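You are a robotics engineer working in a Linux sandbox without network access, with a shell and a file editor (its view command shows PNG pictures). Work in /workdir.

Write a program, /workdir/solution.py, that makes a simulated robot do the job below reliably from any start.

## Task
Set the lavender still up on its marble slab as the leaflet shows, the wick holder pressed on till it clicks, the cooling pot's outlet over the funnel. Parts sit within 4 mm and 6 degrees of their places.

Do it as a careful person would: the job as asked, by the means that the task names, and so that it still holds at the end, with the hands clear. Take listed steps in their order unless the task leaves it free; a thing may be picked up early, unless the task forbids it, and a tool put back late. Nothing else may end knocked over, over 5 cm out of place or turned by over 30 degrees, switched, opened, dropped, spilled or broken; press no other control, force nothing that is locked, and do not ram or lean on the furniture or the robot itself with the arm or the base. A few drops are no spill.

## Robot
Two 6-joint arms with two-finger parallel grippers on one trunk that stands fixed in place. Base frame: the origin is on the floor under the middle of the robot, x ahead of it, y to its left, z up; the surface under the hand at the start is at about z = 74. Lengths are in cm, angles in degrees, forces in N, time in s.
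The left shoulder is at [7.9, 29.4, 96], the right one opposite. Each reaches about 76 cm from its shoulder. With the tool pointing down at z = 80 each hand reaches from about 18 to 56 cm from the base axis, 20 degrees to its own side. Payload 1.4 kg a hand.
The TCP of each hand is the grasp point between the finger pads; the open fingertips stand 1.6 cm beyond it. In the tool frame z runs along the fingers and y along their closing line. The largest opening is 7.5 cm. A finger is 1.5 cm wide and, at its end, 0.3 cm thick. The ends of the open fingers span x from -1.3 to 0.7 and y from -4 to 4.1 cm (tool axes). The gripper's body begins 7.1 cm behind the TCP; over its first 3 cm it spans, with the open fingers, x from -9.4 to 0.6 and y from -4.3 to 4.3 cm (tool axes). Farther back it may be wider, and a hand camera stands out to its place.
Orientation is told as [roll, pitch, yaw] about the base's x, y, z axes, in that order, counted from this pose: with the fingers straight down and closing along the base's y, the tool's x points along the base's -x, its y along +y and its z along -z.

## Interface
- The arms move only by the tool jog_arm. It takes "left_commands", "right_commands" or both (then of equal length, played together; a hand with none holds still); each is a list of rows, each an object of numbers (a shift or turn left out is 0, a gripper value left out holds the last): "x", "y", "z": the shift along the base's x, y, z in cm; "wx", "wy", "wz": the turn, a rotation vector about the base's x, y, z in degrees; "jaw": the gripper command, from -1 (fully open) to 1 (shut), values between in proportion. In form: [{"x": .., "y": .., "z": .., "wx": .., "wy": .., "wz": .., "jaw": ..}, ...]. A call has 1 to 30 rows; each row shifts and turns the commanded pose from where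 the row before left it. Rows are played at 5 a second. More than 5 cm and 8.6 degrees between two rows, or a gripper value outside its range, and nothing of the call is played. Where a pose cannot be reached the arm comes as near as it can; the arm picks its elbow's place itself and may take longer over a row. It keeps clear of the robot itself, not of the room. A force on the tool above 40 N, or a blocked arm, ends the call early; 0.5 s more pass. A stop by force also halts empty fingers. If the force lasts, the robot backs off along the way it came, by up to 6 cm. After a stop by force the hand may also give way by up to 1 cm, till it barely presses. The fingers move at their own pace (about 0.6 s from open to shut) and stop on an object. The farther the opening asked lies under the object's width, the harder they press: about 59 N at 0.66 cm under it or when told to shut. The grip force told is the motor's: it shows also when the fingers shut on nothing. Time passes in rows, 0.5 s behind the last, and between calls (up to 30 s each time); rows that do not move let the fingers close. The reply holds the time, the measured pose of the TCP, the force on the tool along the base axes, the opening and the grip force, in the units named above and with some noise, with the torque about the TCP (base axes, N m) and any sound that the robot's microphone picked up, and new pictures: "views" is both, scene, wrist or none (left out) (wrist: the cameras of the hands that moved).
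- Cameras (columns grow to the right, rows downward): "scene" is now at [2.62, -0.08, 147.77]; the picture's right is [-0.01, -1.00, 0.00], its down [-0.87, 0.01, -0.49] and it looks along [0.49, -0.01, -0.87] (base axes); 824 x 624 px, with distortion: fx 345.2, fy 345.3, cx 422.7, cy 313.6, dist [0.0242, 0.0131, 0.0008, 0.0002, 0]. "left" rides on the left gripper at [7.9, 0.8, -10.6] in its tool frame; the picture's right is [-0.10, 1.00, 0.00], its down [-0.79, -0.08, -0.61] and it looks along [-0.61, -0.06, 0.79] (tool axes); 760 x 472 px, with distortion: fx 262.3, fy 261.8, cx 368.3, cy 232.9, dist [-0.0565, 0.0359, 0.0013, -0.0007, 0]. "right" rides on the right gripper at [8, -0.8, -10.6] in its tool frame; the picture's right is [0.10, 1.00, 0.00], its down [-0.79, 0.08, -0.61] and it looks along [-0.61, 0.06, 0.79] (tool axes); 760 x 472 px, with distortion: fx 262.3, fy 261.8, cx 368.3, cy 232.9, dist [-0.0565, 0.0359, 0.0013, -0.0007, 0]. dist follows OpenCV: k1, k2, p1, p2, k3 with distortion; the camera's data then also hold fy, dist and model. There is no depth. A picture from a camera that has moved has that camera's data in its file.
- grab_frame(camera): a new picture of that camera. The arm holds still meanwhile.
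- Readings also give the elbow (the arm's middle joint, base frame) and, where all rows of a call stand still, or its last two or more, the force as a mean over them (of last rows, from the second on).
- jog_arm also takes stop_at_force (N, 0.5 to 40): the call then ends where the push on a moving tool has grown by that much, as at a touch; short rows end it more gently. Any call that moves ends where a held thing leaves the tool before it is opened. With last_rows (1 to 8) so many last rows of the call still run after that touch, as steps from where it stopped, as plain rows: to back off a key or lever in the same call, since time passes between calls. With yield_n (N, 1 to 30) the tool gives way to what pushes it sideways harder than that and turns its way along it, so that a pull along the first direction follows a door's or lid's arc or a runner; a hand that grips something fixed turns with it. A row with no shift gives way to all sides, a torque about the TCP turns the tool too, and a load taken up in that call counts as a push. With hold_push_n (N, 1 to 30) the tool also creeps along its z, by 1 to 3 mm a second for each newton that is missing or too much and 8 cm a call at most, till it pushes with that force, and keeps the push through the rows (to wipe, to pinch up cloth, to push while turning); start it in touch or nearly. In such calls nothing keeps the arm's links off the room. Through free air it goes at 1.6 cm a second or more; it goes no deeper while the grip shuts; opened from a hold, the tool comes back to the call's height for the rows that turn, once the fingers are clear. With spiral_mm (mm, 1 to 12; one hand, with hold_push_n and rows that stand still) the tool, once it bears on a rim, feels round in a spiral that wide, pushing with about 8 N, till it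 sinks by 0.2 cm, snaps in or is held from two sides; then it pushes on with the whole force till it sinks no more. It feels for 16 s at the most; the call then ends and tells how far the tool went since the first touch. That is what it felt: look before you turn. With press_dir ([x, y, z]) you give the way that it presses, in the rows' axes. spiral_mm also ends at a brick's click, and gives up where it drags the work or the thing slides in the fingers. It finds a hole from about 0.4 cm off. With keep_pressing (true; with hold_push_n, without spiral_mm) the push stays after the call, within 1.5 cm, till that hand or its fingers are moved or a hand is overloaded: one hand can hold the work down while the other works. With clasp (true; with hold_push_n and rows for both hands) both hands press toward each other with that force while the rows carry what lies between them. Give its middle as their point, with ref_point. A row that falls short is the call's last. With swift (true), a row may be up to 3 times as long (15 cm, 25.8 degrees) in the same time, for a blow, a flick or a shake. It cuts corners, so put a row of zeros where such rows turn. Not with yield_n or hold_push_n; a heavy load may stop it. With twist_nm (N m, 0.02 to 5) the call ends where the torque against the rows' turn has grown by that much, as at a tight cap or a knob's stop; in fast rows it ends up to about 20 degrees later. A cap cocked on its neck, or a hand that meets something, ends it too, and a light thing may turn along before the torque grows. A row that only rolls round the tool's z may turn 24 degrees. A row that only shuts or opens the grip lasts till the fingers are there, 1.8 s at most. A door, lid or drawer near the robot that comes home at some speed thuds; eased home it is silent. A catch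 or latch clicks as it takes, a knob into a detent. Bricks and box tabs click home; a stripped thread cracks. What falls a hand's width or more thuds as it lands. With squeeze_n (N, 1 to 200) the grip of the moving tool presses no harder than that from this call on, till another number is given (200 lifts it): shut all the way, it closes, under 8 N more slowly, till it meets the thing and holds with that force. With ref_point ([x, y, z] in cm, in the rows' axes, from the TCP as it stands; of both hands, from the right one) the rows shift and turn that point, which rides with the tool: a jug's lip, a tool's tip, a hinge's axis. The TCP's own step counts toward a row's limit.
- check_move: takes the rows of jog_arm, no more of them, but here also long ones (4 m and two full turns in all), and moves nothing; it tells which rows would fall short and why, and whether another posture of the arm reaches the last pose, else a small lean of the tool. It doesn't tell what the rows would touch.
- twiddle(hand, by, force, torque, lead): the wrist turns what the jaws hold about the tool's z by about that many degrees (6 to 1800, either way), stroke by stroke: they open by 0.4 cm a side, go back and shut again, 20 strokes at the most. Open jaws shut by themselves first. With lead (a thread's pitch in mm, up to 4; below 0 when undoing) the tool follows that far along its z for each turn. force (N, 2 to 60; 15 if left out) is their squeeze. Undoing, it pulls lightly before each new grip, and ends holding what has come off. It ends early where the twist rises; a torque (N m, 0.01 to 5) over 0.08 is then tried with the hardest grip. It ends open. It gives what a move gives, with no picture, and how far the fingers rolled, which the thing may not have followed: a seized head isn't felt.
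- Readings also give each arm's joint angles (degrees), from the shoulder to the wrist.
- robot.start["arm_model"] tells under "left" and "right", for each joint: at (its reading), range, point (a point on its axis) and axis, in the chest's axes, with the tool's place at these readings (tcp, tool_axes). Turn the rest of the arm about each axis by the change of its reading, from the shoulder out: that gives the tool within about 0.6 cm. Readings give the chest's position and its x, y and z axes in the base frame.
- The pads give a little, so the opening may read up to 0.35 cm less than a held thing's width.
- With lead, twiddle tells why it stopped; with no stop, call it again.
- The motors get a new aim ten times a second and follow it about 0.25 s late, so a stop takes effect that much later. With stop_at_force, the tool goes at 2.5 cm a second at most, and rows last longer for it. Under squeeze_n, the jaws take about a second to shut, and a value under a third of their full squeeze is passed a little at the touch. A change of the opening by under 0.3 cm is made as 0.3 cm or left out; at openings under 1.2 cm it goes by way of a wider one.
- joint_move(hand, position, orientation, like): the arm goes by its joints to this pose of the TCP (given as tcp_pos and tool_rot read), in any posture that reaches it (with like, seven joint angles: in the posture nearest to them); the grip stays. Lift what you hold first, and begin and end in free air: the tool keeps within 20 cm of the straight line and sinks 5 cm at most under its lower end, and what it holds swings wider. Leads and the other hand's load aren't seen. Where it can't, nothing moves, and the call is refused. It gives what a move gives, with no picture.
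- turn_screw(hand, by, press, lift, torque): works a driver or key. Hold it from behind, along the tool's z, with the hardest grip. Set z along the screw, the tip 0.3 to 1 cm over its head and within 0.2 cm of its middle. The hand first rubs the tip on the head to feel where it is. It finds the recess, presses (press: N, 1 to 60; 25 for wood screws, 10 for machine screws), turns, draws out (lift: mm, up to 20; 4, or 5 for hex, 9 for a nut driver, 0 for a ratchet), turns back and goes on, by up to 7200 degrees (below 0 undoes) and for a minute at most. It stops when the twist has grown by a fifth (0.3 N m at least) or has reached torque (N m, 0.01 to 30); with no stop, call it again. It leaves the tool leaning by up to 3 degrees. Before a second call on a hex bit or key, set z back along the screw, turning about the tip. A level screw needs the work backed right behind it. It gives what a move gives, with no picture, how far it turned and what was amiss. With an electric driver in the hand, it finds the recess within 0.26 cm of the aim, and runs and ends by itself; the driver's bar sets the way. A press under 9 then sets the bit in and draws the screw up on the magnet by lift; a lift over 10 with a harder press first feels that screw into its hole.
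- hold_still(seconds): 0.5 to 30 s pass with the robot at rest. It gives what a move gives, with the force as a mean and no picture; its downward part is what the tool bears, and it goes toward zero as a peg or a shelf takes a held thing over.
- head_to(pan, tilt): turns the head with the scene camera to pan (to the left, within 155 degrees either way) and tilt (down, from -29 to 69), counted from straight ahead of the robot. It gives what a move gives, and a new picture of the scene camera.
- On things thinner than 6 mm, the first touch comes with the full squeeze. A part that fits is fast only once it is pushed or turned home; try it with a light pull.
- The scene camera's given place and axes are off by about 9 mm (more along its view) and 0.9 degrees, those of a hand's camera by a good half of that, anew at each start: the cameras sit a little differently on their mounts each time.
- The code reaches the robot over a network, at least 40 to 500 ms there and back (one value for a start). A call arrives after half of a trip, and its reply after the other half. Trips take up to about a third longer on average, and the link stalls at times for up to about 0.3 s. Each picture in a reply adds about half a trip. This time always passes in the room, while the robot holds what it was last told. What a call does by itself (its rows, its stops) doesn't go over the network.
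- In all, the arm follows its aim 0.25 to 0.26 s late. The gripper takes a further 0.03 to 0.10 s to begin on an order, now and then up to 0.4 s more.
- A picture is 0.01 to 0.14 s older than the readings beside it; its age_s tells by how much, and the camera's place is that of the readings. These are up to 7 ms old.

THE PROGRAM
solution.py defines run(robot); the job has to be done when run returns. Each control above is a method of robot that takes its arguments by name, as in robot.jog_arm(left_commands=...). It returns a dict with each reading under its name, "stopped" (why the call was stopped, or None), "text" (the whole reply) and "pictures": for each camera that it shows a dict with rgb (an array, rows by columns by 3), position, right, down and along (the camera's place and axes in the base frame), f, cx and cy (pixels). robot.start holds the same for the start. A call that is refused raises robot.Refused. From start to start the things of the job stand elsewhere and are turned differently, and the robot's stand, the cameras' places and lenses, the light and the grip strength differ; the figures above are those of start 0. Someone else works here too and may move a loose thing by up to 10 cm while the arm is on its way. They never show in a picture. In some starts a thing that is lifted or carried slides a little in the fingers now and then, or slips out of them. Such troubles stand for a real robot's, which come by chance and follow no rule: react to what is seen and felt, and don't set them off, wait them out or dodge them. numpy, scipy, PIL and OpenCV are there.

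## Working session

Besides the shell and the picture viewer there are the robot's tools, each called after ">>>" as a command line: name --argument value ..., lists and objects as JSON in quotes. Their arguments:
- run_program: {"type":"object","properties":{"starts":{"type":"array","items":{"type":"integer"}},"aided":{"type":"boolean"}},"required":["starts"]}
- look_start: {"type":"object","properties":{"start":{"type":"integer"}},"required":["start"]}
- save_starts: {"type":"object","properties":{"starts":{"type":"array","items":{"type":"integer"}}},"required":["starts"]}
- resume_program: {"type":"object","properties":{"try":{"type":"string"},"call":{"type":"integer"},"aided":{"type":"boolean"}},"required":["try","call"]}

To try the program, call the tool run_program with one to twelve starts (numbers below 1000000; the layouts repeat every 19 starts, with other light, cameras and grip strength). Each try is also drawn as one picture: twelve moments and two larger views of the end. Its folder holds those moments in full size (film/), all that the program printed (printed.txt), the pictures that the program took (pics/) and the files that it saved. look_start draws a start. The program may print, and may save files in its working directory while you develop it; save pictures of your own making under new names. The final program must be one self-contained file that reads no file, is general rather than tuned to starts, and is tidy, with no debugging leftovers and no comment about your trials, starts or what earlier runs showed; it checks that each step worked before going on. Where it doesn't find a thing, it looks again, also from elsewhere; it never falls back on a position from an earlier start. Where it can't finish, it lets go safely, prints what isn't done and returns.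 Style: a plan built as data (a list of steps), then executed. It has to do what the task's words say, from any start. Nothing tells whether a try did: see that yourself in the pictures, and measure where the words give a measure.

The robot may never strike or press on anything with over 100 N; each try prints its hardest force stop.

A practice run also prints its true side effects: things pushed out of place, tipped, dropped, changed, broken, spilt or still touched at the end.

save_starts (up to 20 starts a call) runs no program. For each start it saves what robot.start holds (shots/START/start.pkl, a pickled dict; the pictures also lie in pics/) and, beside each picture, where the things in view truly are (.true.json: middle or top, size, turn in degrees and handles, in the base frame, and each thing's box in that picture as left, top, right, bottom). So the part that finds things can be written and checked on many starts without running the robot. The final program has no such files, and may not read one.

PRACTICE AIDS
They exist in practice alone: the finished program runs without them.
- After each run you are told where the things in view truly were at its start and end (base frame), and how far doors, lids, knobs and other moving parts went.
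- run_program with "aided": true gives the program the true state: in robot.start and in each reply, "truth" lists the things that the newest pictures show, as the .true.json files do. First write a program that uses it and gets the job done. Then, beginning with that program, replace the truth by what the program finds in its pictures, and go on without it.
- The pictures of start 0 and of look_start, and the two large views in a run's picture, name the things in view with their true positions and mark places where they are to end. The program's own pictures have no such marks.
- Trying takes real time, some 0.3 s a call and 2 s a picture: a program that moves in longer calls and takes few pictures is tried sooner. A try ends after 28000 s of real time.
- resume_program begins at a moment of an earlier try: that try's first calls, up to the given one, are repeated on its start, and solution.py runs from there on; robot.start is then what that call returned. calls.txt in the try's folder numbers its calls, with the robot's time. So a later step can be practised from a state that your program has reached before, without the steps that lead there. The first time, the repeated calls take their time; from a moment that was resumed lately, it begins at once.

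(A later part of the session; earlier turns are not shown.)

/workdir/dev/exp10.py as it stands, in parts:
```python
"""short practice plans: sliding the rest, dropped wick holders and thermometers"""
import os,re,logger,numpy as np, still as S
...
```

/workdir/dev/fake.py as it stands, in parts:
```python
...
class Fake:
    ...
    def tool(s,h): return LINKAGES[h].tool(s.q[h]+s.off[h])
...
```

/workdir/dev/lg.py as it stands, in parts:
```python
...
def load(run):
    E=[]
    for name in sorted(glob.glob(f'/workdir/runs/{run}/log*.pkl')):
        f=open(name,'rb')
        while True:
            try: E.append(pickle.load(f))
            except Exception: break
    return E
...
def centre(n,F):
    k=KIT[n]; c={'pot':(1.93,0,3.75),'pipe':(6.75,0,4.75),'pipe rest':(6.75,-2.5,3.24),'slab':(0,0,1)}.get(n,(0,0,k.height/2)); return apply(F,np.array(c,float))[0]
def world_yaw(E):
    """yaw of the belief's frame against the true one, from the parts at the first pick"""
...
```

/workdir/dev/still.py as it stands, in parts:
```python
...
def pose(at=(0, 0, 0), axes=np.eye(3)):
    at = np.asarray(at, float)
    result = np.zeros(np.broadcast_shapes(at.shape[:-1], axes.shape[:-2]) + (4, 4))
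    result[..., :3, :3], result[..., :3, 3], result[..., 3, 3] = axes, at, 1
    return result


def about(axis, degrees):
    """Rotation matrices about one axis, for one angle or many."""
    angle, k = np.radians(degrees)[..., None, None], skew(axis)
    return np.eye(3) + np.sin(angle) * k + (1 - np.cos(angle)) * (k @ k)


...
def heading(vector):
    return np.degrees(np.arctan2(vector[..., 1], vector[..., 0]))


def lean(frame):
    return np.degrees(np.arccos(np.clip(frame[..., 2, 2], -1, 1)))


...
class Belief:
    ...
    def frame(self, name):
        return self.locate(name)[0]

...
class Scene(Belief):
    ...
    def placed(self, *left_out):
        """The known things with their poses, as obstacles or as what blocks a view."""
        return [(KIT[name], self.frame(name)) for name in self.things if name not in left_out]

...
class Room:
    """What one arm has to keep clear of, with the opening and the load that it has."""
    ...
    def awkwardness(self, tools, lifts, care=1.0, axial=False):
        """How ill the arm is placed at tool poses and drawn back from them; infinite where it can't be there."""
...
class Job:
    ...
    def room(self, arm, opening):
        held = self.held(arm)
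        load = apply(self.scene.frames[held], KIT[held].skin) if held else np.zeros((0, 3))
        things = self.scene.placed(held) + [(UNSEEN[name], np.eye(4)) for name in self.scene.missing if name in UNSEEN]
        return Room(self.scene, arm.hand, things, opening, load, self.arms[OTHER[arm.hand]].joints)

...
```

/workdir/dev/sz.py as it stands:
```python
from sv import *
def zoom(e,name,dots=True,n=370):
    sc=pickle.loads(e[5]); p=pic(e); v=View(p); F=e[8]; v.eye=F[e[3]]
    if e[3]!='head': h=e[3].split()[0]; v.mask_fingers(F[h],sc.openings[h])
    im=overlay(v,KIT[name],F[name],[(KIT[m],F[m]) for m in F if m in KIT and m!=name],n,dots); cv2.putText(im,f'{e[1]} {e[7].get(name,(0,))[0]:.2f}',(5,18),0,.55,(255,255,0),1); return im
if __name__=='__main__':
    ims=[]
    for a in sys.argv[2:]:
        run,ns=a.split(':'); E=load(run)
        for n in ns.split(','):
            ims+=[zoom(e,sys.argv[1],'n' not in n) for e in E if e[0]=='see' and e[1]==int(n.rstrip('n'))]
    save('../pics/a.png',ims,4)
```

```bash
cd /workdir/dev; export OMP_NUM_THREADS=1 OPENBLAS_NUM_THREADS=1; cat > a2.py <<'E'
from lg import *
for run,n in (('037_start29',36),('037_start10',36)):
    E=load(run); e=[e for e in E if e[0]=='see' and e[1]<=n][-1]; sc=pickle.loads(e[5]); sc.tried=[]
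    print(run,sc.frame('thermometer')[:3,3],sc.frame('pipe rest')[:3,3],sc.errors['right'][:6],sc.errors['right'][BASE])
    R=sc.frame('pipe rest'); oth=sc.placed('thermometer','pipe rest','pipe','pot','funnel','flask','coil')
    def best(things,bite=2):
        o=[]
        for g in KIT['thermometer'].grips:
            g=replace(g,bite=bite); room=Room(sc,'right',things+[(KIT['thermometer'],sc.frame('thermometer'))],g.opening); T=sc.frame('thermometer')@g.tools
            c=room.awkwardness(T,(0,1.5,4.5),0.3); i,j=np.unravel_index(c.argmin(),c.shape); o.append(f'{c.min():.1f}@{180-lean(T[i,j]):.0f}/{heading(T[i,j][:3,2]):.0f}#{np.isfinite(c).sum()}' if np.isfinite(c.min()) else '-')
        return ' '.join(o)
    print('none',best(oth),'|',best(oth,.6))
    for d in (2.7,3.7,4.5,8):
        for a in (-135,-90,-45,180,135,90):
            t=oth+[(KIT['pipe rest'],pose(about(UP,a)@(d,0,0))@R)]; print(d,a,best(t),'|',best(t,.6))
E
python a2.py
```

```text
037_start29 [ 77.71 -41.06  73.99] [ 64.8  -38.51  74.  ] [-1.49 -3.25 -0.74 -1.44 -0.6  -0.04] [-0.09 -0.47 -0.21]
none - 12.4@60/-10#4 8.9@60/-10#4 | - 10.9@58/-10#6 8.5@60/-10#6
2.7 -135 - - - | - 14.3@60/-20#1 11.8@60/-20#1
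2.7 -90 - - - | - 14.3@60/-20#1 10.7@60/-20#1
2.7 -45 - - - | - 14.3@60/-20#1 13.1@60/-20#1
2.7 180 - - - | - - -
2.7 135 - - - | - - -
2.7 90 - - - | - - -
3.7 -135 - - - | - 14.3@60/-20#1 10.7@60/-20#1
3.7 -90 - 13.0@60/-15#1 9.5@60/-15#1 | - 12.5@60/-15#2 9.0@60/-15#2
3.7 -45 - - - | - - 13.9@60/-20#1
3.7 180 - - - | - - -
3.7 135 - - - | - - -
3.7 90 - - - | - - -
4.5 -135 - 13.0@60/-15#1 10.4@60/-15#1 | - 12.5@60/-15#2 9.7@60/-15#2
4.5 -90 - 12.4@60/-10#2 9.5@60/-15#2 | - 11.9@60/-10#4 9.0@60/-15#4
4.5 -45 - - - | - - -
4.5 180 - - - | - - -
4.5 135 - - - | - - -
4.5 90 - - - | - - -
8 -135 - 12.4@60/-10#3 8.9@60/-10#3 | - 10.9@58/-10#5 8.5@60/-10#5
8 -90 - 12.4@60/-10#4 8.9@60/-10#4 | - 10.9@58/-10#6 8.5@60/-10#6
8 -45 - - - | - - -
8 180 - 12.4@60/-10#4 8.9@60/-10#4 | - 10.9@58/-10#6 8.5@60/-10#6
8 135 - 12.4@60/-10#4 9.5@60/-15#4 | - 11.9@60/-10#6 9.4@60/-15#6
8 90 - - - | - - -
037_start10 [ 76.26 -38.33  74.  ] [ 63.12 -35.85  74.  ] [ 0.23 -4.68  2.21 -2.96 -0.89 -0.02] [-0.42 -0.04 -0.  ]
none 10.4@56/-5#4 6.1@56/-5#28 5.2@58/-5#28 | 8.3@55/-5#12 5.8@56/-5#28 5.1@58/-5#28
2.7 -135 - 8.5@58/-20#6 7.7@59/-20#6 | 11.0@56/-20#1 8.1@58/-20#6 7.4@59/-20#6
2.7 -90 - 7.6@58/-20#6 6.2@58/-20#7 | 11.0@56/-20#1 7.3@58/-20#6 6.0@58/-20#7
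2.7 -45 - 9.3@58/-25#6 8.0@59/-25#6 | 11.4@56/-20#1 8.9@58/-25#6 7.8@58/-25#6
2.7 180 - 14.3@59/-30#1 10.8@59/-30#1 | - 13.6@59/-30#1 10.2@59/-30#1
2.7 135 - - - | - - -
2.7 90 - - - | - - -
3.7 -135 - 7.6@58/-20#6 6.2@58/-20#7 | 11.0@56/-20#1 7.3@58/-20#6 6.0@58/-20#7
3.7 -90 11.6@56/-15#1 6.9@58/-15#10 5.7@58/-15#10 | 9.3@55/-15#3 6.7@58/-15#10 5.4@58/-15#10
3.7 -45 - 10.7@56/-20#4 7.9@58/-20#7 | - 10.2@56/-20#4 7.9@58/-20#7
3.7 180 - 11.5@59/-25#3 10.8@59/-30#3 | - 11.2@59/-25#3 10.2@59/-30#3
3.7 135 - - - | - - -
3.7 90 - - - | - - -
4.5 -135 11.6@56/-15#1 7.5@58/-15#10 6.2@58/-20#10 | 9.5@56/-15#3 7.2@58/-15#10 6.0@58/-20#10
4.5 -90 10.9@56/-10#2 6.8@56/-15#14 5.5@58/-15#14 | 9.0@56/-10#6 6.4@56/-15#14 5.3@58/-15#14
4.5 -45 - 11.1@56/-15#5 8.9@58/-20#10 | - 10.5@56/-15#4 8.8@58/-20#9
4.5 180 - 10.4@58/-25#3 8.7@59/-25#3 | - 10.1@58/-25#3 8.7@59/-25#3
4.5 135 - - - | - - -
4.5 90 - - - | - - -
8 -135 10.4@56/-5#4 6.1@56/-10#28 5.2@58/-10#28 | 8.4@55/-10#12 5.8@56/-10#27 5.1@58/-10#28
8 -90 10.4@56/-5#4 6.1@56/-5#22 5.2@58/-5#22 | 8.3@55/-5#11 5.8@56/-5#22 5.1@58/-5#22
8 -45 - - - | - - 10.4@59/-30#1
8 180 10.4@56/-5#4 6.1@56/-5#28 5.2@58/-5#28 | 8.3@55/-5#12 5.8@56/-5#28 5.1@58/-5#28
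8 135 10.4@56/-5#4 6.6@58/-10#28 6.2@58/-15#28 | 8.9@56/-5#12 6.7@58/-15#28 6.1@58/-20#28
8 90 - - - | - - -
```

```bash
cd /workdir/dev; export OMP_NUM_THREADS=1 OPENBLAS_NUM_THREADS=1; cat > a3.py <<'E'
from lg import *
run,name=sys.argv[1],sys.argv[2]; lo,hi=int(sys.argv[3]),int(sys.argv[4])
E=load(run); W=world_yaw(E)
for e in E:
    if not lo<=e[1]<=hi: continue
    if e[0]=='see':
        _,n,step,cam,p,before,doubts,Q,F,T,stack=e; sc=pickle.loads(before); t=T.get(name)
        ref=next((m for m in ('slab','boiler','column','burner','pot','pipe rest','flask') if m in T and m in F and m!=name),None)
        o=f'{n} {cam[:4]} {stack.split("/",2)[-1][-38:]} '
        if name in sc.things and name in F:
            o+=f'q{Q[name][0]:.2f}/{Q[name][1]:.0f}/sh{Q[name][2]:.1f} ' if name in Q else 'q- '
            o+=f'tilt {lean(F[name]):.0f} az {heading(F[name][:3,2]):.0f} '
            if t and ref: o+=f'err {W@(centre(name,F[name])-centre(ref,F[ref]))-np.array(t["centre"])+T[ref]["centre"]} '
        if t: o+=f'TRUE {t["centre"]} tilt {t.get("tilt")} yaw {t["yaw"]}'
        print(o)
    if e[0]=='plan': t=e[3]; print(f'PLAN onto {t.step.onto!r} lie {t.step.lie} {t.hand} cost {t.cost:.1f} tips {t.grip.tips} meagre {t.grip.meagre} pitch {np.degrees(np.arccos(-t.tool[2,2])):.0f}')
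    if e[0]=='print': print('PRINT',e[3][-60:])
    if e[0]=='call' and 'squeeze_n' in e[4]: print('   grip',e[5]['left_gripper_width'],e[5]['right_gripper_width'])
E
python a3.py 037_start12 'wick holder' 46 88; python a3.py 037_start2 'wick holder' 46 102
```

```text
   grip 1.97 7.51
47 left pick/watch/study q0.66/0/sh0.6 tilt 0 az -43 err [0.05 0.   0.13] TRUE [23.6, 7.5, 79.2] tilt 0 yaw -163.0
PRINT th the wick holder: the held thing left the tool (practice).
53 head find/search_from_head/search TRUE [30.6, 9.5, 76.3] tilt 0 yaw 171.0
55 left find/track_down/close_views TRUE [30.6, 9.5, 76.3] tilt 0 yaw 171.0
57 left find/track_down/close_views TRUE [30.6, 9.5, 76.3] tilt 0 yaw 171.0
61 righ find/track_down/close_views TRUE [30.6, 9.5, 76.3] tilt 0 yaw 171.0
65 left find/track_down/close_views TRUE [30.6, 9.5, 76.3] tilt 0 yaw 171.0
69 righ find/track_down/close_views TRUE [30.6, 9.5, 76.3] tilt 0 yaw 171.0
71 righ find/track_down/close_views TRUE [30.6, 9.5, 76.3] tilt 0 yaw 171.0
77 left find/track_down/close_views TRUE [30.6, 9.5, 76.3] tilt 0 yaw 171.0
PRINT e wick holder: no arm can take the wick holder to its place.
80 head find/search_from_head/search TRUE [30.6, 9.5, 76.3] tilt 0 yaw 171.0
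82 left find/track_down/close_views TRUE [30.6, 9.5, 76.3] tilt 0 yaw 171.0
PRINT e wick holder: no arm can take the wick holder to its place.
85 head find/search_from_head/search TRUE [30.6, 9.5, 76.3] tilt 0 yaw 171.0
87 left find/track_down/close_views TRUE [30.6, 9.5, 76.3] tilt 0 yaw 171.0
PRINT e wick holder: no arm can take the wick holder to its place.
46 left pick/watch/study q0.60/0/sh0.6 tilt 0 az -26 err [-0.15  0.3  -0.09] TRUE [34.2, 48.8, 79.5] tilt 0 yaw 105.0
PRINT th the wick holder: the held thing left the tool (practice).
52 head find/search_from_head/search TRUE [42.0, 33.3, 75.0] tilt 89 yaw 143.0
54 righ find/track_down/close_views TRUE [42.0, 33.3, 75.0] tilt 89 yaw 143.0
56 righ find/track_down/close_views TRUE [42.0, 33.3, 75.0] tilt 89 yaw 143.0
PLAN onto '' lie (90, 0) right cost 2.3 tips 0.2 meagre False pitch 105
58 righ pick/take_hold/sight/study q0.30/2/sh1.0 tilt 123 az 91 err [ -6.71 -86.24   0.18] TRUE [42.0, 33.3, 75.0] tilt 89 yaw 143.0
PRINT ick holder: the wick holder stands elsewhere than it seemed.
PLAN onto '' lie (90, 0) right cost 4.9 tips 0.2 meagre True pitch 90
62 righ pick/take_hold/sight/study q0.13/4/sh1.0 tilt 123 az 91 err [ -6.72 -86.22   0.18] TRUE [42.0, 33.3, 75.0] tilt 89 yaw 143.0
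PRINT  the wick holder: the wick holder is not where it should be.
67 head find/search_from_head/search TRUE [42.0, 33.3, 75.0] tilt 89 yaw 143.0
69 righ find/track_down/close_views TRUE [42.0, 33.3, 75.0] tilt 89 yaw 143.0
71 righ find/track_down/close_views TRUE [42.0, 33.3, 75.0] tilt 89 yaw 143.0
PLAN onto '' lie (90, 0) right cost 2.8 tips 0.2 meagre False pitch 105
73 righ pick/take_hold/sight/study q0.29/5/sh1.0 tilt 131 az 91 err [ 11.34 -84.73   0.5 ] TRUE [42.0, 33.3, 75.0] tilt 89 yaw 143.0
PRINT ick holder: the wick holder stands elsewhere than it seemed.
PLAN onto '' lie (90, 0) right cost 4.5 tips 0.2 meagre False pitch 90
77 righ pick/take_hold/sight/study q0.19/0/sh1.0 tilt 131 az 91 err [ 11.35 -84.73   0.5 ] TRUE [42.0, 33.3, 75.0] tilt 89 yaw 143.0
PRINT  the wick holder: the wick holder is not where it should be.
82 head find/search_from_head/search TRUE [42.0, 33.3, 75.0] tilt 89 yaw 143.0
84 righ find/track_down/close_views TRUE [42.0, 33.3, 75.0] tilt 89 yaw 143.0
86 righ find/track_down/close_views TRUE [42.0, 33.3, 75.0] tilt 89 yaw 143.0
88 righ find/track_down/close_views TRUE [42.0, 33.3, 75.0] tilt 89 yaw 143.0
PLAN onto '' lie (90, 0) right cost 6.6 tips 0.2 meagre True pitch 90
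90 righ pick/take_hold/sight/study q0.16/1/sh1.0 tilt 135 az 91 err [ 29.91 -86.01   0.46] TRUE [42.0, 33.3, 75.0] tilt 89 yaw 143.0
PRINT  the wick holder: the wick holder is not where it should be.
95 head find/search_from_head/search TRUE [42.0, 33.3, 75.0] tilt 89 yaw 143.0
97 righ find/track_down/close_views TRUE [42.0, 33.3, 75.0] tilt 89 yaw 143.0
PRINT e wick holder: no arm can take the wick holder to its place.
100 head find/search_from_head/search TRUE [42.0, 33.3, 75.0] tilt 89 yaw 143.0
102 righ find/track_down/close_views TRUE [42.0, 33.3, 75.0] tilt 89 yaw 143.0
PRINT e wick holder: no arm can take the wick holder to its place.
```

```bash
cd /workdir/dev; export OMP_NUM_THREADS=1 OPENBLAS_NUM_THREADS=1; python a3.py 037_start59 'wick holder' 46 195;  python a3.py 037_start5 'thermometer' 48 175 | grep -v "^[0-9]* head"
```

```text
   grip 1.96 7.51
47 left pick/watch/study q0.41/0/sh0.6 tilt 0 az -80 err [-0.1   0.16 -0.1 ] TRUE [34.0, 48.7, 79.5] tilt 0 yaw 105.0
PRINT th the wick holder: the held thing left the tool (practice).
53 head find/search_from_head/search TRUE [38.9, 35.2, 74.9] tilt 140 yaw -177.0
55 righ find/track_down/close_views TRUE [38.9, 35.2, 74.9] tilt 140 yaw -177.0
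57 righ find/track_down/close_views TRUE [38.9, 35.2, 74.9] tilt 140 yaw -177.0
PLAN onto '' lie (90, 0) right cost 2.3 tips 0.2 meagre False pitch 105
59 righ pick/take_hold/sight/study q0.54/4/sh1.0 tilt 119 az 90 err [ -5.06 -87.88   0.09] TRUE [38.9, 35.2, 74.9] tilt 140 yaw -177.0
PRINT ick holder: the wick holder stands elsewhere than it seemed.
PLAN onto '' lie (90, 0) right cost 4.6 tips 0.2 meagre True pitch 75
63 righ pick/take_hold/sight/study q0.17/0/sh1.0 tilt 119 az 90 err [ -5.06 -87.87   0.09] TRUE [38.9, 35.2, 74.9] tilt 140 yaw -177.0
PRINT  the wick holder: the wick holder is not where it should be.
68 head find/search_from_head/search TRUE [38.9, 35.2, 74.9] tilt 140 yaw -177.0
70 righ find/track_down/close_views TRUE [38.9, 35.2, 74.9] tilt 140 yaw -177.0
72 righ find/track_down/close_views TRUE [38.9, 35.2, 74.9] tilt 140 yaw -177.0
PLAN onto 'burner' lie () right cost 4.2 tips 0.2 meagre False pitch 61
74 righ pick/take_hold/sight/study q0.55/2/sh1.0 tilt 93 az 0 err [-11.55 -84.27   0.39] TRUE [38.9, 35.2, 74.9] tilt 140 yaw -177.0
PRINT ick holder: the wick holder stands elsewhere than it seemed.
PLAN onto 'burner' lie () right cost 6.9 tips 0.2 meagre False pitch 65
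78 righ pick/take_hold/sight/study q0.44/1/sh1.0 tilt 93 az 0 err [-11.71 -82.43   0.39] TRUE [38.9, 35.2, 74.9] tilt 140 yaw -177.0
PRINT ick holder: the wick holder stands elsewhere than it seemed.
PLAN onto '' lie (90, 0) right cost 5.5 tips 0.55 meagre True pitch 90
82 righ pick/take_hold/sight/study q0.13/1/sh1.0 tilt 93 az 0 err [-11.71 -82.47   0.39] TRUE [38.9, 35.2, 74.9] tilt 140 yaw -177.0
PRINT  the wick holder: the wick holder is not where it should be.
87 head find/search_from_head/search TRUE [38.9, 35.2, 74.9] tilt 140 yaw -177.0
89 righ find/track_down/close_views TRUE [38.9, 35.2, 74.9] tilt 140 yaw -177.0
91 righ find/track_down/close_views TRUE [38.9, 35.2, 74.9] tilt 140 yaw -177.0
PLAN onto 'burner' lie () right cost 2.8 tips 0.2 meagre False pitch 52
93 righ pick/take_hold/sight/study q0.18/2/sh1.0 tilt 63 az -88 err [ -0.9  -89.64   0.07] TRUE [38.9, 35.2, 74.9] tilt 140 yaw -177.0
PRINT  the wick holder: the wick holder is not where it should be.
98 head find/search_from_head/search TRUE [38.9, 35.2, 74.9] tilt 140 yaw -177.0
100 righ find/track_down/close_views TRUE [38.9, 35.2, 74.9] tilt 140 yaw -177.0
102 righ find/track_down/close_views TRUE [38.9, 35.2, 74.9] tilt 140 yaw -177.0
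PLAN onto '' lie (90, 0) right cost 4.2 tips 0.2 meagre True pitch 120
104 righ pick/take_hold/sight/study q0.25/5/sh1.0 tilt 99 az -89 err [  1.7  -86.03  -0.19] TRUE [38.9, 35.2, 74.9] tilt 140 yaw -177.0
PRINT ick holder: the wick holder stands elsewhere than it seemed.
PLAN onto '' lie (90, 0) right cost 4.0 tips 0.2 meagre True pitch 105
108 righ pick/take_hold/sight/study q0.30/0/sh1.0 tilt 99 az -89 err [  1.93 -86.29  -0.19] TRUE [38.9, 35.2, 74.9] tilt 140 yaw -177.0
109 righ pick/take_hold/sight/study q0.25/0/sh1.0 tilt 99 az -89 err [  1.91 -86.27  -0.21] TRUE [38.9, 35.2, 74.9] tilt 140 yaw -177.0
   grip 4.11 0.0
PRINT the fingers did not close on the wick holder as they should.
116 head find/search_from_head/search TRUE [38.9, 35.2, 74.9] tilt 140 yaw -177.0
118 righ find/track_down/close_views TRUE [38.9, 35.2, 74.9] tilt 140 yaw -177.0
120 righ find/track_down/close_views TRUE [38.9, 35.2, 74.9] tilt 140 yaw -177.0
122 righ find/track_down/close_views TRUE [38.9, 35.2, 74.9] tilt 140 yaw -177.0
124 righ find/track_down/close_views TRUE [38.9, 35.2, 74.9] tilt 140 yaw -177.0
PLAN onto '' lie (90, 0) right cost 3.8 tips 0.55 meagre True pitch 105
126 righ pick/take_hold/sight/study q0.27/0/sh1.0 tilt 92 az -1 err [-12.75 -86.82  -0.23] TRUE [38.9, 35.2, 74.9] tilt 140 yaw -177.0
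127 righ pick/take_hold/sight/study q0.30/1/sh1.0 tilt 93 az -1 err [-12.78 -86.84  -0.33] TRUE [38.9, 35.2, 74.9] tilt 140 yaw -177.0
   grip 4.11 0.0
PRINT the fingers did not close on the wick holder as they should.
135 head find/search_from_head/search TRUE [38.9, 35.2, 74.9] tilt 140 yaw -177.0
137 righ find/track_down/close_views TRUE [38.9, 35.2, 74.9] tilt 140 yaw -177.0
139 righ find/track_down/close_views TRUE [38.9, 35.2, 74.9] tilt 140 yaw -177.0
PRINT e wick holder: no arm can take the wick holder to its place.
142 head find/search_from_head/search TRUE [38.9, 35.2, 74.9] tilt 140 yaw -177.0
144 righ find/track_down/close_views TRUE [38.9, 35.2, 74.9] tilt 140 yaw -177.0
146 righ find/track_down/close_views TRUE [38.9, 35.2, 74.9] tilt 140 yaw -177.0
PRINT e wick holder: no arm can take the wick holder to its place.
149 head find/search_from_head/search TRUE [38.9, 35.2, 74.9] tilt 140 yaw -177.0
151 righ find/track_down/close_views TRUE [38.9, 35.2, 74.9] tilt 140 yaw -177.0
153 righ find/track_down/close_views TRUE [38.9, 35.2, 74.9] tilt 140 yaw -177.0
PRINT e wick holder: no arm can take the wick holder to its place.
156 head find/search_from_head/search TRUE [38.9, 35.2, 74.9] tilt 140 yaw -177.0
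158 righ find/track_down/close_views TRUE [38.9, 35.2, 74.9] tilt 140 yaw -177.0
160 righ find/track_down/close_views TRUE [38.9, 35.2, 74.9] tilt 140 yaw -177.0
PRINT e wick holder: no arm can take the wick holder to its place.
163 head find/search_from_head/search TRUE [38.9, 35.2, 74.9] tilt 140 yaw -177.0
165 righ find/track_down/close_views TRUE [38.9, 35.2, 74.9] tilt 140 yaw -177.0
167 righ find/track_down/close_views TRUE [38.9, 35.2, 74.9] tilt 140 yaw -177.0
PRINT e wick holder: no arm can take the wick holder to its place.
170 head find/search_from_head/search TRUE [38.9, 35.2, 74.9] tilt 140 yaw -177.0
172 righ find/track_down/close_views TRUE [38.9, 35.2, 74.9] tilt 140 yaw -177.0
174 righ find/track_down/close_views TRUE [38.9, 35.2, 74.9] tilt 140 yaw -177.0
PLAN onto 'burner' lie () right cost 2.9 tips 0.2 meagre False pitch 50
176 righ pick/take_hold/sight/study q0.58/7/sh1.0 tilt 74 az -0 err [-12.82 -85.89   0.57] TRUE [38.9, 35.2, 74.9] tilt 140 yaw -177.0
PRINT ick holder: the wick holder stands elsewhere than it seemed.
PLAN onto 'burner' lie () right cost 4.6 tips 0.2 meagre False pitch 54
180 righ pick/take_hold/sight/study q0.25/0/sh1.0 tilt 74 az -0 err [-12.65 -85.93   0.57] TRUE [38.9, 35.2, 74.9] tilt 140 yaw -177.0
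181 righ pick/take_hold/sight/study q0.38/2/sh1.0 tilt 74 az 1 err [-12.75 -85.91   0.53] TRUE [38.9, 35.2, 74.9] tilt 140 yaw -177.0
   grip 4.11 0.0
PRINT the fingers did not close on the wick holder as they should.
188 head find/search_from_head/search TRUE [38.9, 35.2, 74.9] tilt 140 yaw -177.0
190 righ find/track_down/close_views TRUE [38.9, 35.2, 74.9] tilt 140 yaw -177.0
48 righ pick/watch/study q0.64/0/sh0.6 tilt 0 az -157 err [-0.21 -0.    0.05] TRUE [33.0, -58.5, 79.5] tilt 0 yaw 151.0
PRINT th the thermometer: the held thing left the tool (practice).
56 left find/track_down/close_views TRUE [47.4, -47.3, 75.5] tilt 90 yaw 6.0
PRINT e thermometer: no arm can take the thermometer to its place.
61 left find/track_down/close_views TRUE [47.4, -47.3, 75.5] tilt 90 yaw 6.0
PRINT e thermometer: no arm can take the thermometer to its place.
66 left find/track_down/close_views TRUE [47.4, -47.3, 75.5] tilt 90 yaw 6.0
PRINT e thermometer: no arm can take the thermometer to its place.
71 left find/track_down/close_views TRUE [47.4, -47.3, 75.5] tilt 90 yaw 6.0
PRINT e thermometer: no arm can take the thermometer to its place.
76 left find/track_down/close_views TRUE [47.4, -47.3, 75.5] tilt 90 yaw 6.0
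PRINT e thermometer: no arm can take the thermometer to its place.
81 left find/track_down/close_views TRUE [47.4, -47.3, 75.5] tilt 90 yaw 6.0
PRINT e thermometer: no arm can take the thermometer to its place.
86 left find/track_down/close_views TRUE [47.4, -47.3, 75.5] tilt 90 yaw 6.0
PLAN onto '' lie () left cost 6.8 tips 1.8 meagre True pitch 45
88 left pick/take_hold/sight/study q0.18/6/sh1.0 tilt 91 az -91 err [18.58 96.19 -0.18] TRUE [47.4, -47.3, 75.5] tilt 90 yaw 6.0
PRINT  the thermometer: the thermometer is not where it should be.
95 left find/track_down/close_views TRUE [47.4, -47.3, 75.5] tilt 90 yaw 6.0
97 left find/track_down/close_views TRUE [47.4, -47.3, 75.5] tilt 90 yaw 6.0
PLAN onto 'flask' lie () left cost 2.6 tips 0.7 meagre False pitch 58
99 left pick/take_hold/sight/study q0.18/3/sh1.0 tilt 26 az 88 err [20.46 95.83  0.33] TRUE [47.4, -47.3, 75.5] tilt 90 yaw 6.0
PRINT  the thermometer: the thermometer is not where it should be.
106 left find/track_down/close_views TRUE [47.4, -47.3, 75.5] tilt 90 yaw 6.0
PLAN onto 'flask' lie () left cost 4.8 tips 1.8 meagre True pitch 65
108 left pick/take_hold/sight/study q0.33/0/sh1.0 tilt 88 az -90 err [17.98 96.31  0.18] TRUE [47.4, -47.3, 75.5] tilt 90 yaw 6.0
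109 left pick/take_hold/sight/study q0.59/1/sh0.9 tilt 86 az -91 err [16.77 95.71  0.26] TRUE [47.4, -47.3, 75.5] tilt 90 yaw 6.0
   grip 0.04 5.09
PRINT the fingers did not close on the thermometer as they should.
118 left find/track_down/close_views TRUE [47.4, -47.3, 75.5] tilt 90 yaw 6.0
120 left find/track_down/close_views TRUE [47.4, -47.3, 75.5] tilt 90 yaw 6.0
PLAN onto 'flask' lie () left cost 4.5 tips 0.7 meagre False pitch 65
122 left pick/take_hold/sight/study q0.46/0/sh1.0 tilt 27 az 87 err [22.21 96.33  0.09] TRUE [47.4, -47.3, 75.5] tilt 90 yaw 6.0
123 left pick/take_hold/sight/study q0.44/9/sh1.0 tilt 24 az 87 err [22.05 96.07  0.03] TRUE [47.4, -47.3, 75.5] tilt 90 yaw 6.0
   grip 0.0 5.09
PRINT the fingers did not close on the thermometer as they should.
133 left find/track_down/close_views TRUE [47.4, -47.3, 75.5] tilt 90 yaw 6.0
PRINT e thermometer: no arm can take the thermometer to its place.
138 left find/track_down/close_views TRUE [47.4, -47.3, 75.5] tilt 90 yaw 6.0
PRINT e thermometer: no arm can take the thermometer to its place.
143 left find/track_down/close_views TRUE [47.4, -47.3, 75.5] tilt 90 yaw 6.0
PRINT e thermometer: no arm can take the thermometer to its place.
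148 left find/track_down/close_views TRUE [47.4, -47.3, 75.5] tilt 90 yaw 6.0
PRINT e thermometer: no arm can take the thermometer to its place.
153 left find/track_down/close_views TRUE [47.4, -47.3, 75.5] tilt 90 yaw 6.0
PRINT e thermometer: no arm can take the thermometer to its place.
158 left find/track_down/close_views TRUE [47.4, -47.3, 75.5] tilt 90 yaw 6.0
PLAN onto 'flask' lie () left cost 5.8 tips 1.8 meagre True pitch 61
160 left pick/take_hold/sight/study q0.51/1/sh1.0 tilt 90 az -91 err [18.03 96.22 -0.02] TRUE [47.4, -47.3, 75.5] tilt 90 yaw 6.0
PRINT hermometer: the thermometer stands elsewhere than it seemed.
PLAN onto 'flask' lie () left cost 7.9 tips 0.7 meagre True pitch 60
164 left pick/take_hold/sight/study q0.50/0/sh1.0 tilt 91 az -91 err [17.94 96.24 -0.03] TRUE [47.4, -47.3, 75.5] tilt 90 yaw 6.0
165 left pick/take_hold/sight/study q0.27/1/sh1.0 tilt 91 az -91 err [17.91 96.35 -0.03] TRUE [47.4, -47.3, 75.5] tilt 90 yaw 6.0
   grip 0.0 5.09
PRINT the fingers did not close on the thermometer as they should.
PRINT Stopped: the thermometer does not get to its place.
PRINT onto slab, pot onto pedestal, coil onto pot, pipe onto dome.
```

```bash
cd /workdir/dev; export OMP_NUM_THREADS=1 OPENBLAS_NUM_THREADS=1; python sz.py 'wick holder' 037_start59:59,74,176 037_start2:58; cp ../pics/a.png ../pics/b.png; cat sv.py | head -40; python sv.py 037_start59:53w,55w 037_start5:56w,108w 037_start12:53w,77w
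```

```text
from lg import *
def draw(e,names=None,crop=None,k=1.0):
    p=pic(e); v=View(p); F=e[8]; v.eye=F[e[3]]; im=(255*(p['rgb']/255)**.75).astype('uint8'); im=cv2.resize(im,None,fx=k,fy=k,interpolation=cv2.INTER_CUBIC)
    if e[3]!='head': h=e[3].split()[0]; v.mask_fingers(F[h],pickle.loads(e[5]).openings[h])
    for n in F:
        if n in KIT and (names is None or n in names):
            o=Outline(v,KIT[n],F[n],[(KIT[m],F[m]) for m in F if m in KIT and m!=n])
            if len(o.rows):
                for q in o.drawn(F[n])[0]: cv2.circle(im,tuple(int(x) for x in ((q+.5)*k-.5)*16),12,(0,255,0),-1,cv2.LINE_AA,4)
    if crop: im=im[int(crop[1]*k):int(crop[3]*k),int(crop[0]*k):int(crop[2]*k)]
    im=np.ascontiguousarray(im[::-1,::-1] if e[3]!='head' else im); cv2.putText(im,f'{e[1]} {e[2]}',(5,18),0,.55,(255,255,0),1); return im
if __name__=='__main__':
    ims=[]; C={}
    for a in sys.argv[1:]:
        run,ns=a.split(':'); E=load(run)
        for n in ns.split(','):
            for e in E:
                if e[0]=='see' and e[1]==int(n.rstrip('wn')): ims.append(cv2.resize(draw(e,() if 'n' in n else None),(560,420),interpolation=cv2.INTER_AREA) if 'w' in n or e[3]=='head' else draw(e,() if 'n' in n else None,crop=(168,40,568,340),k=1.4))
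    save('../pics/a.png',ims,3 if len(ims)>4 else 2)
```

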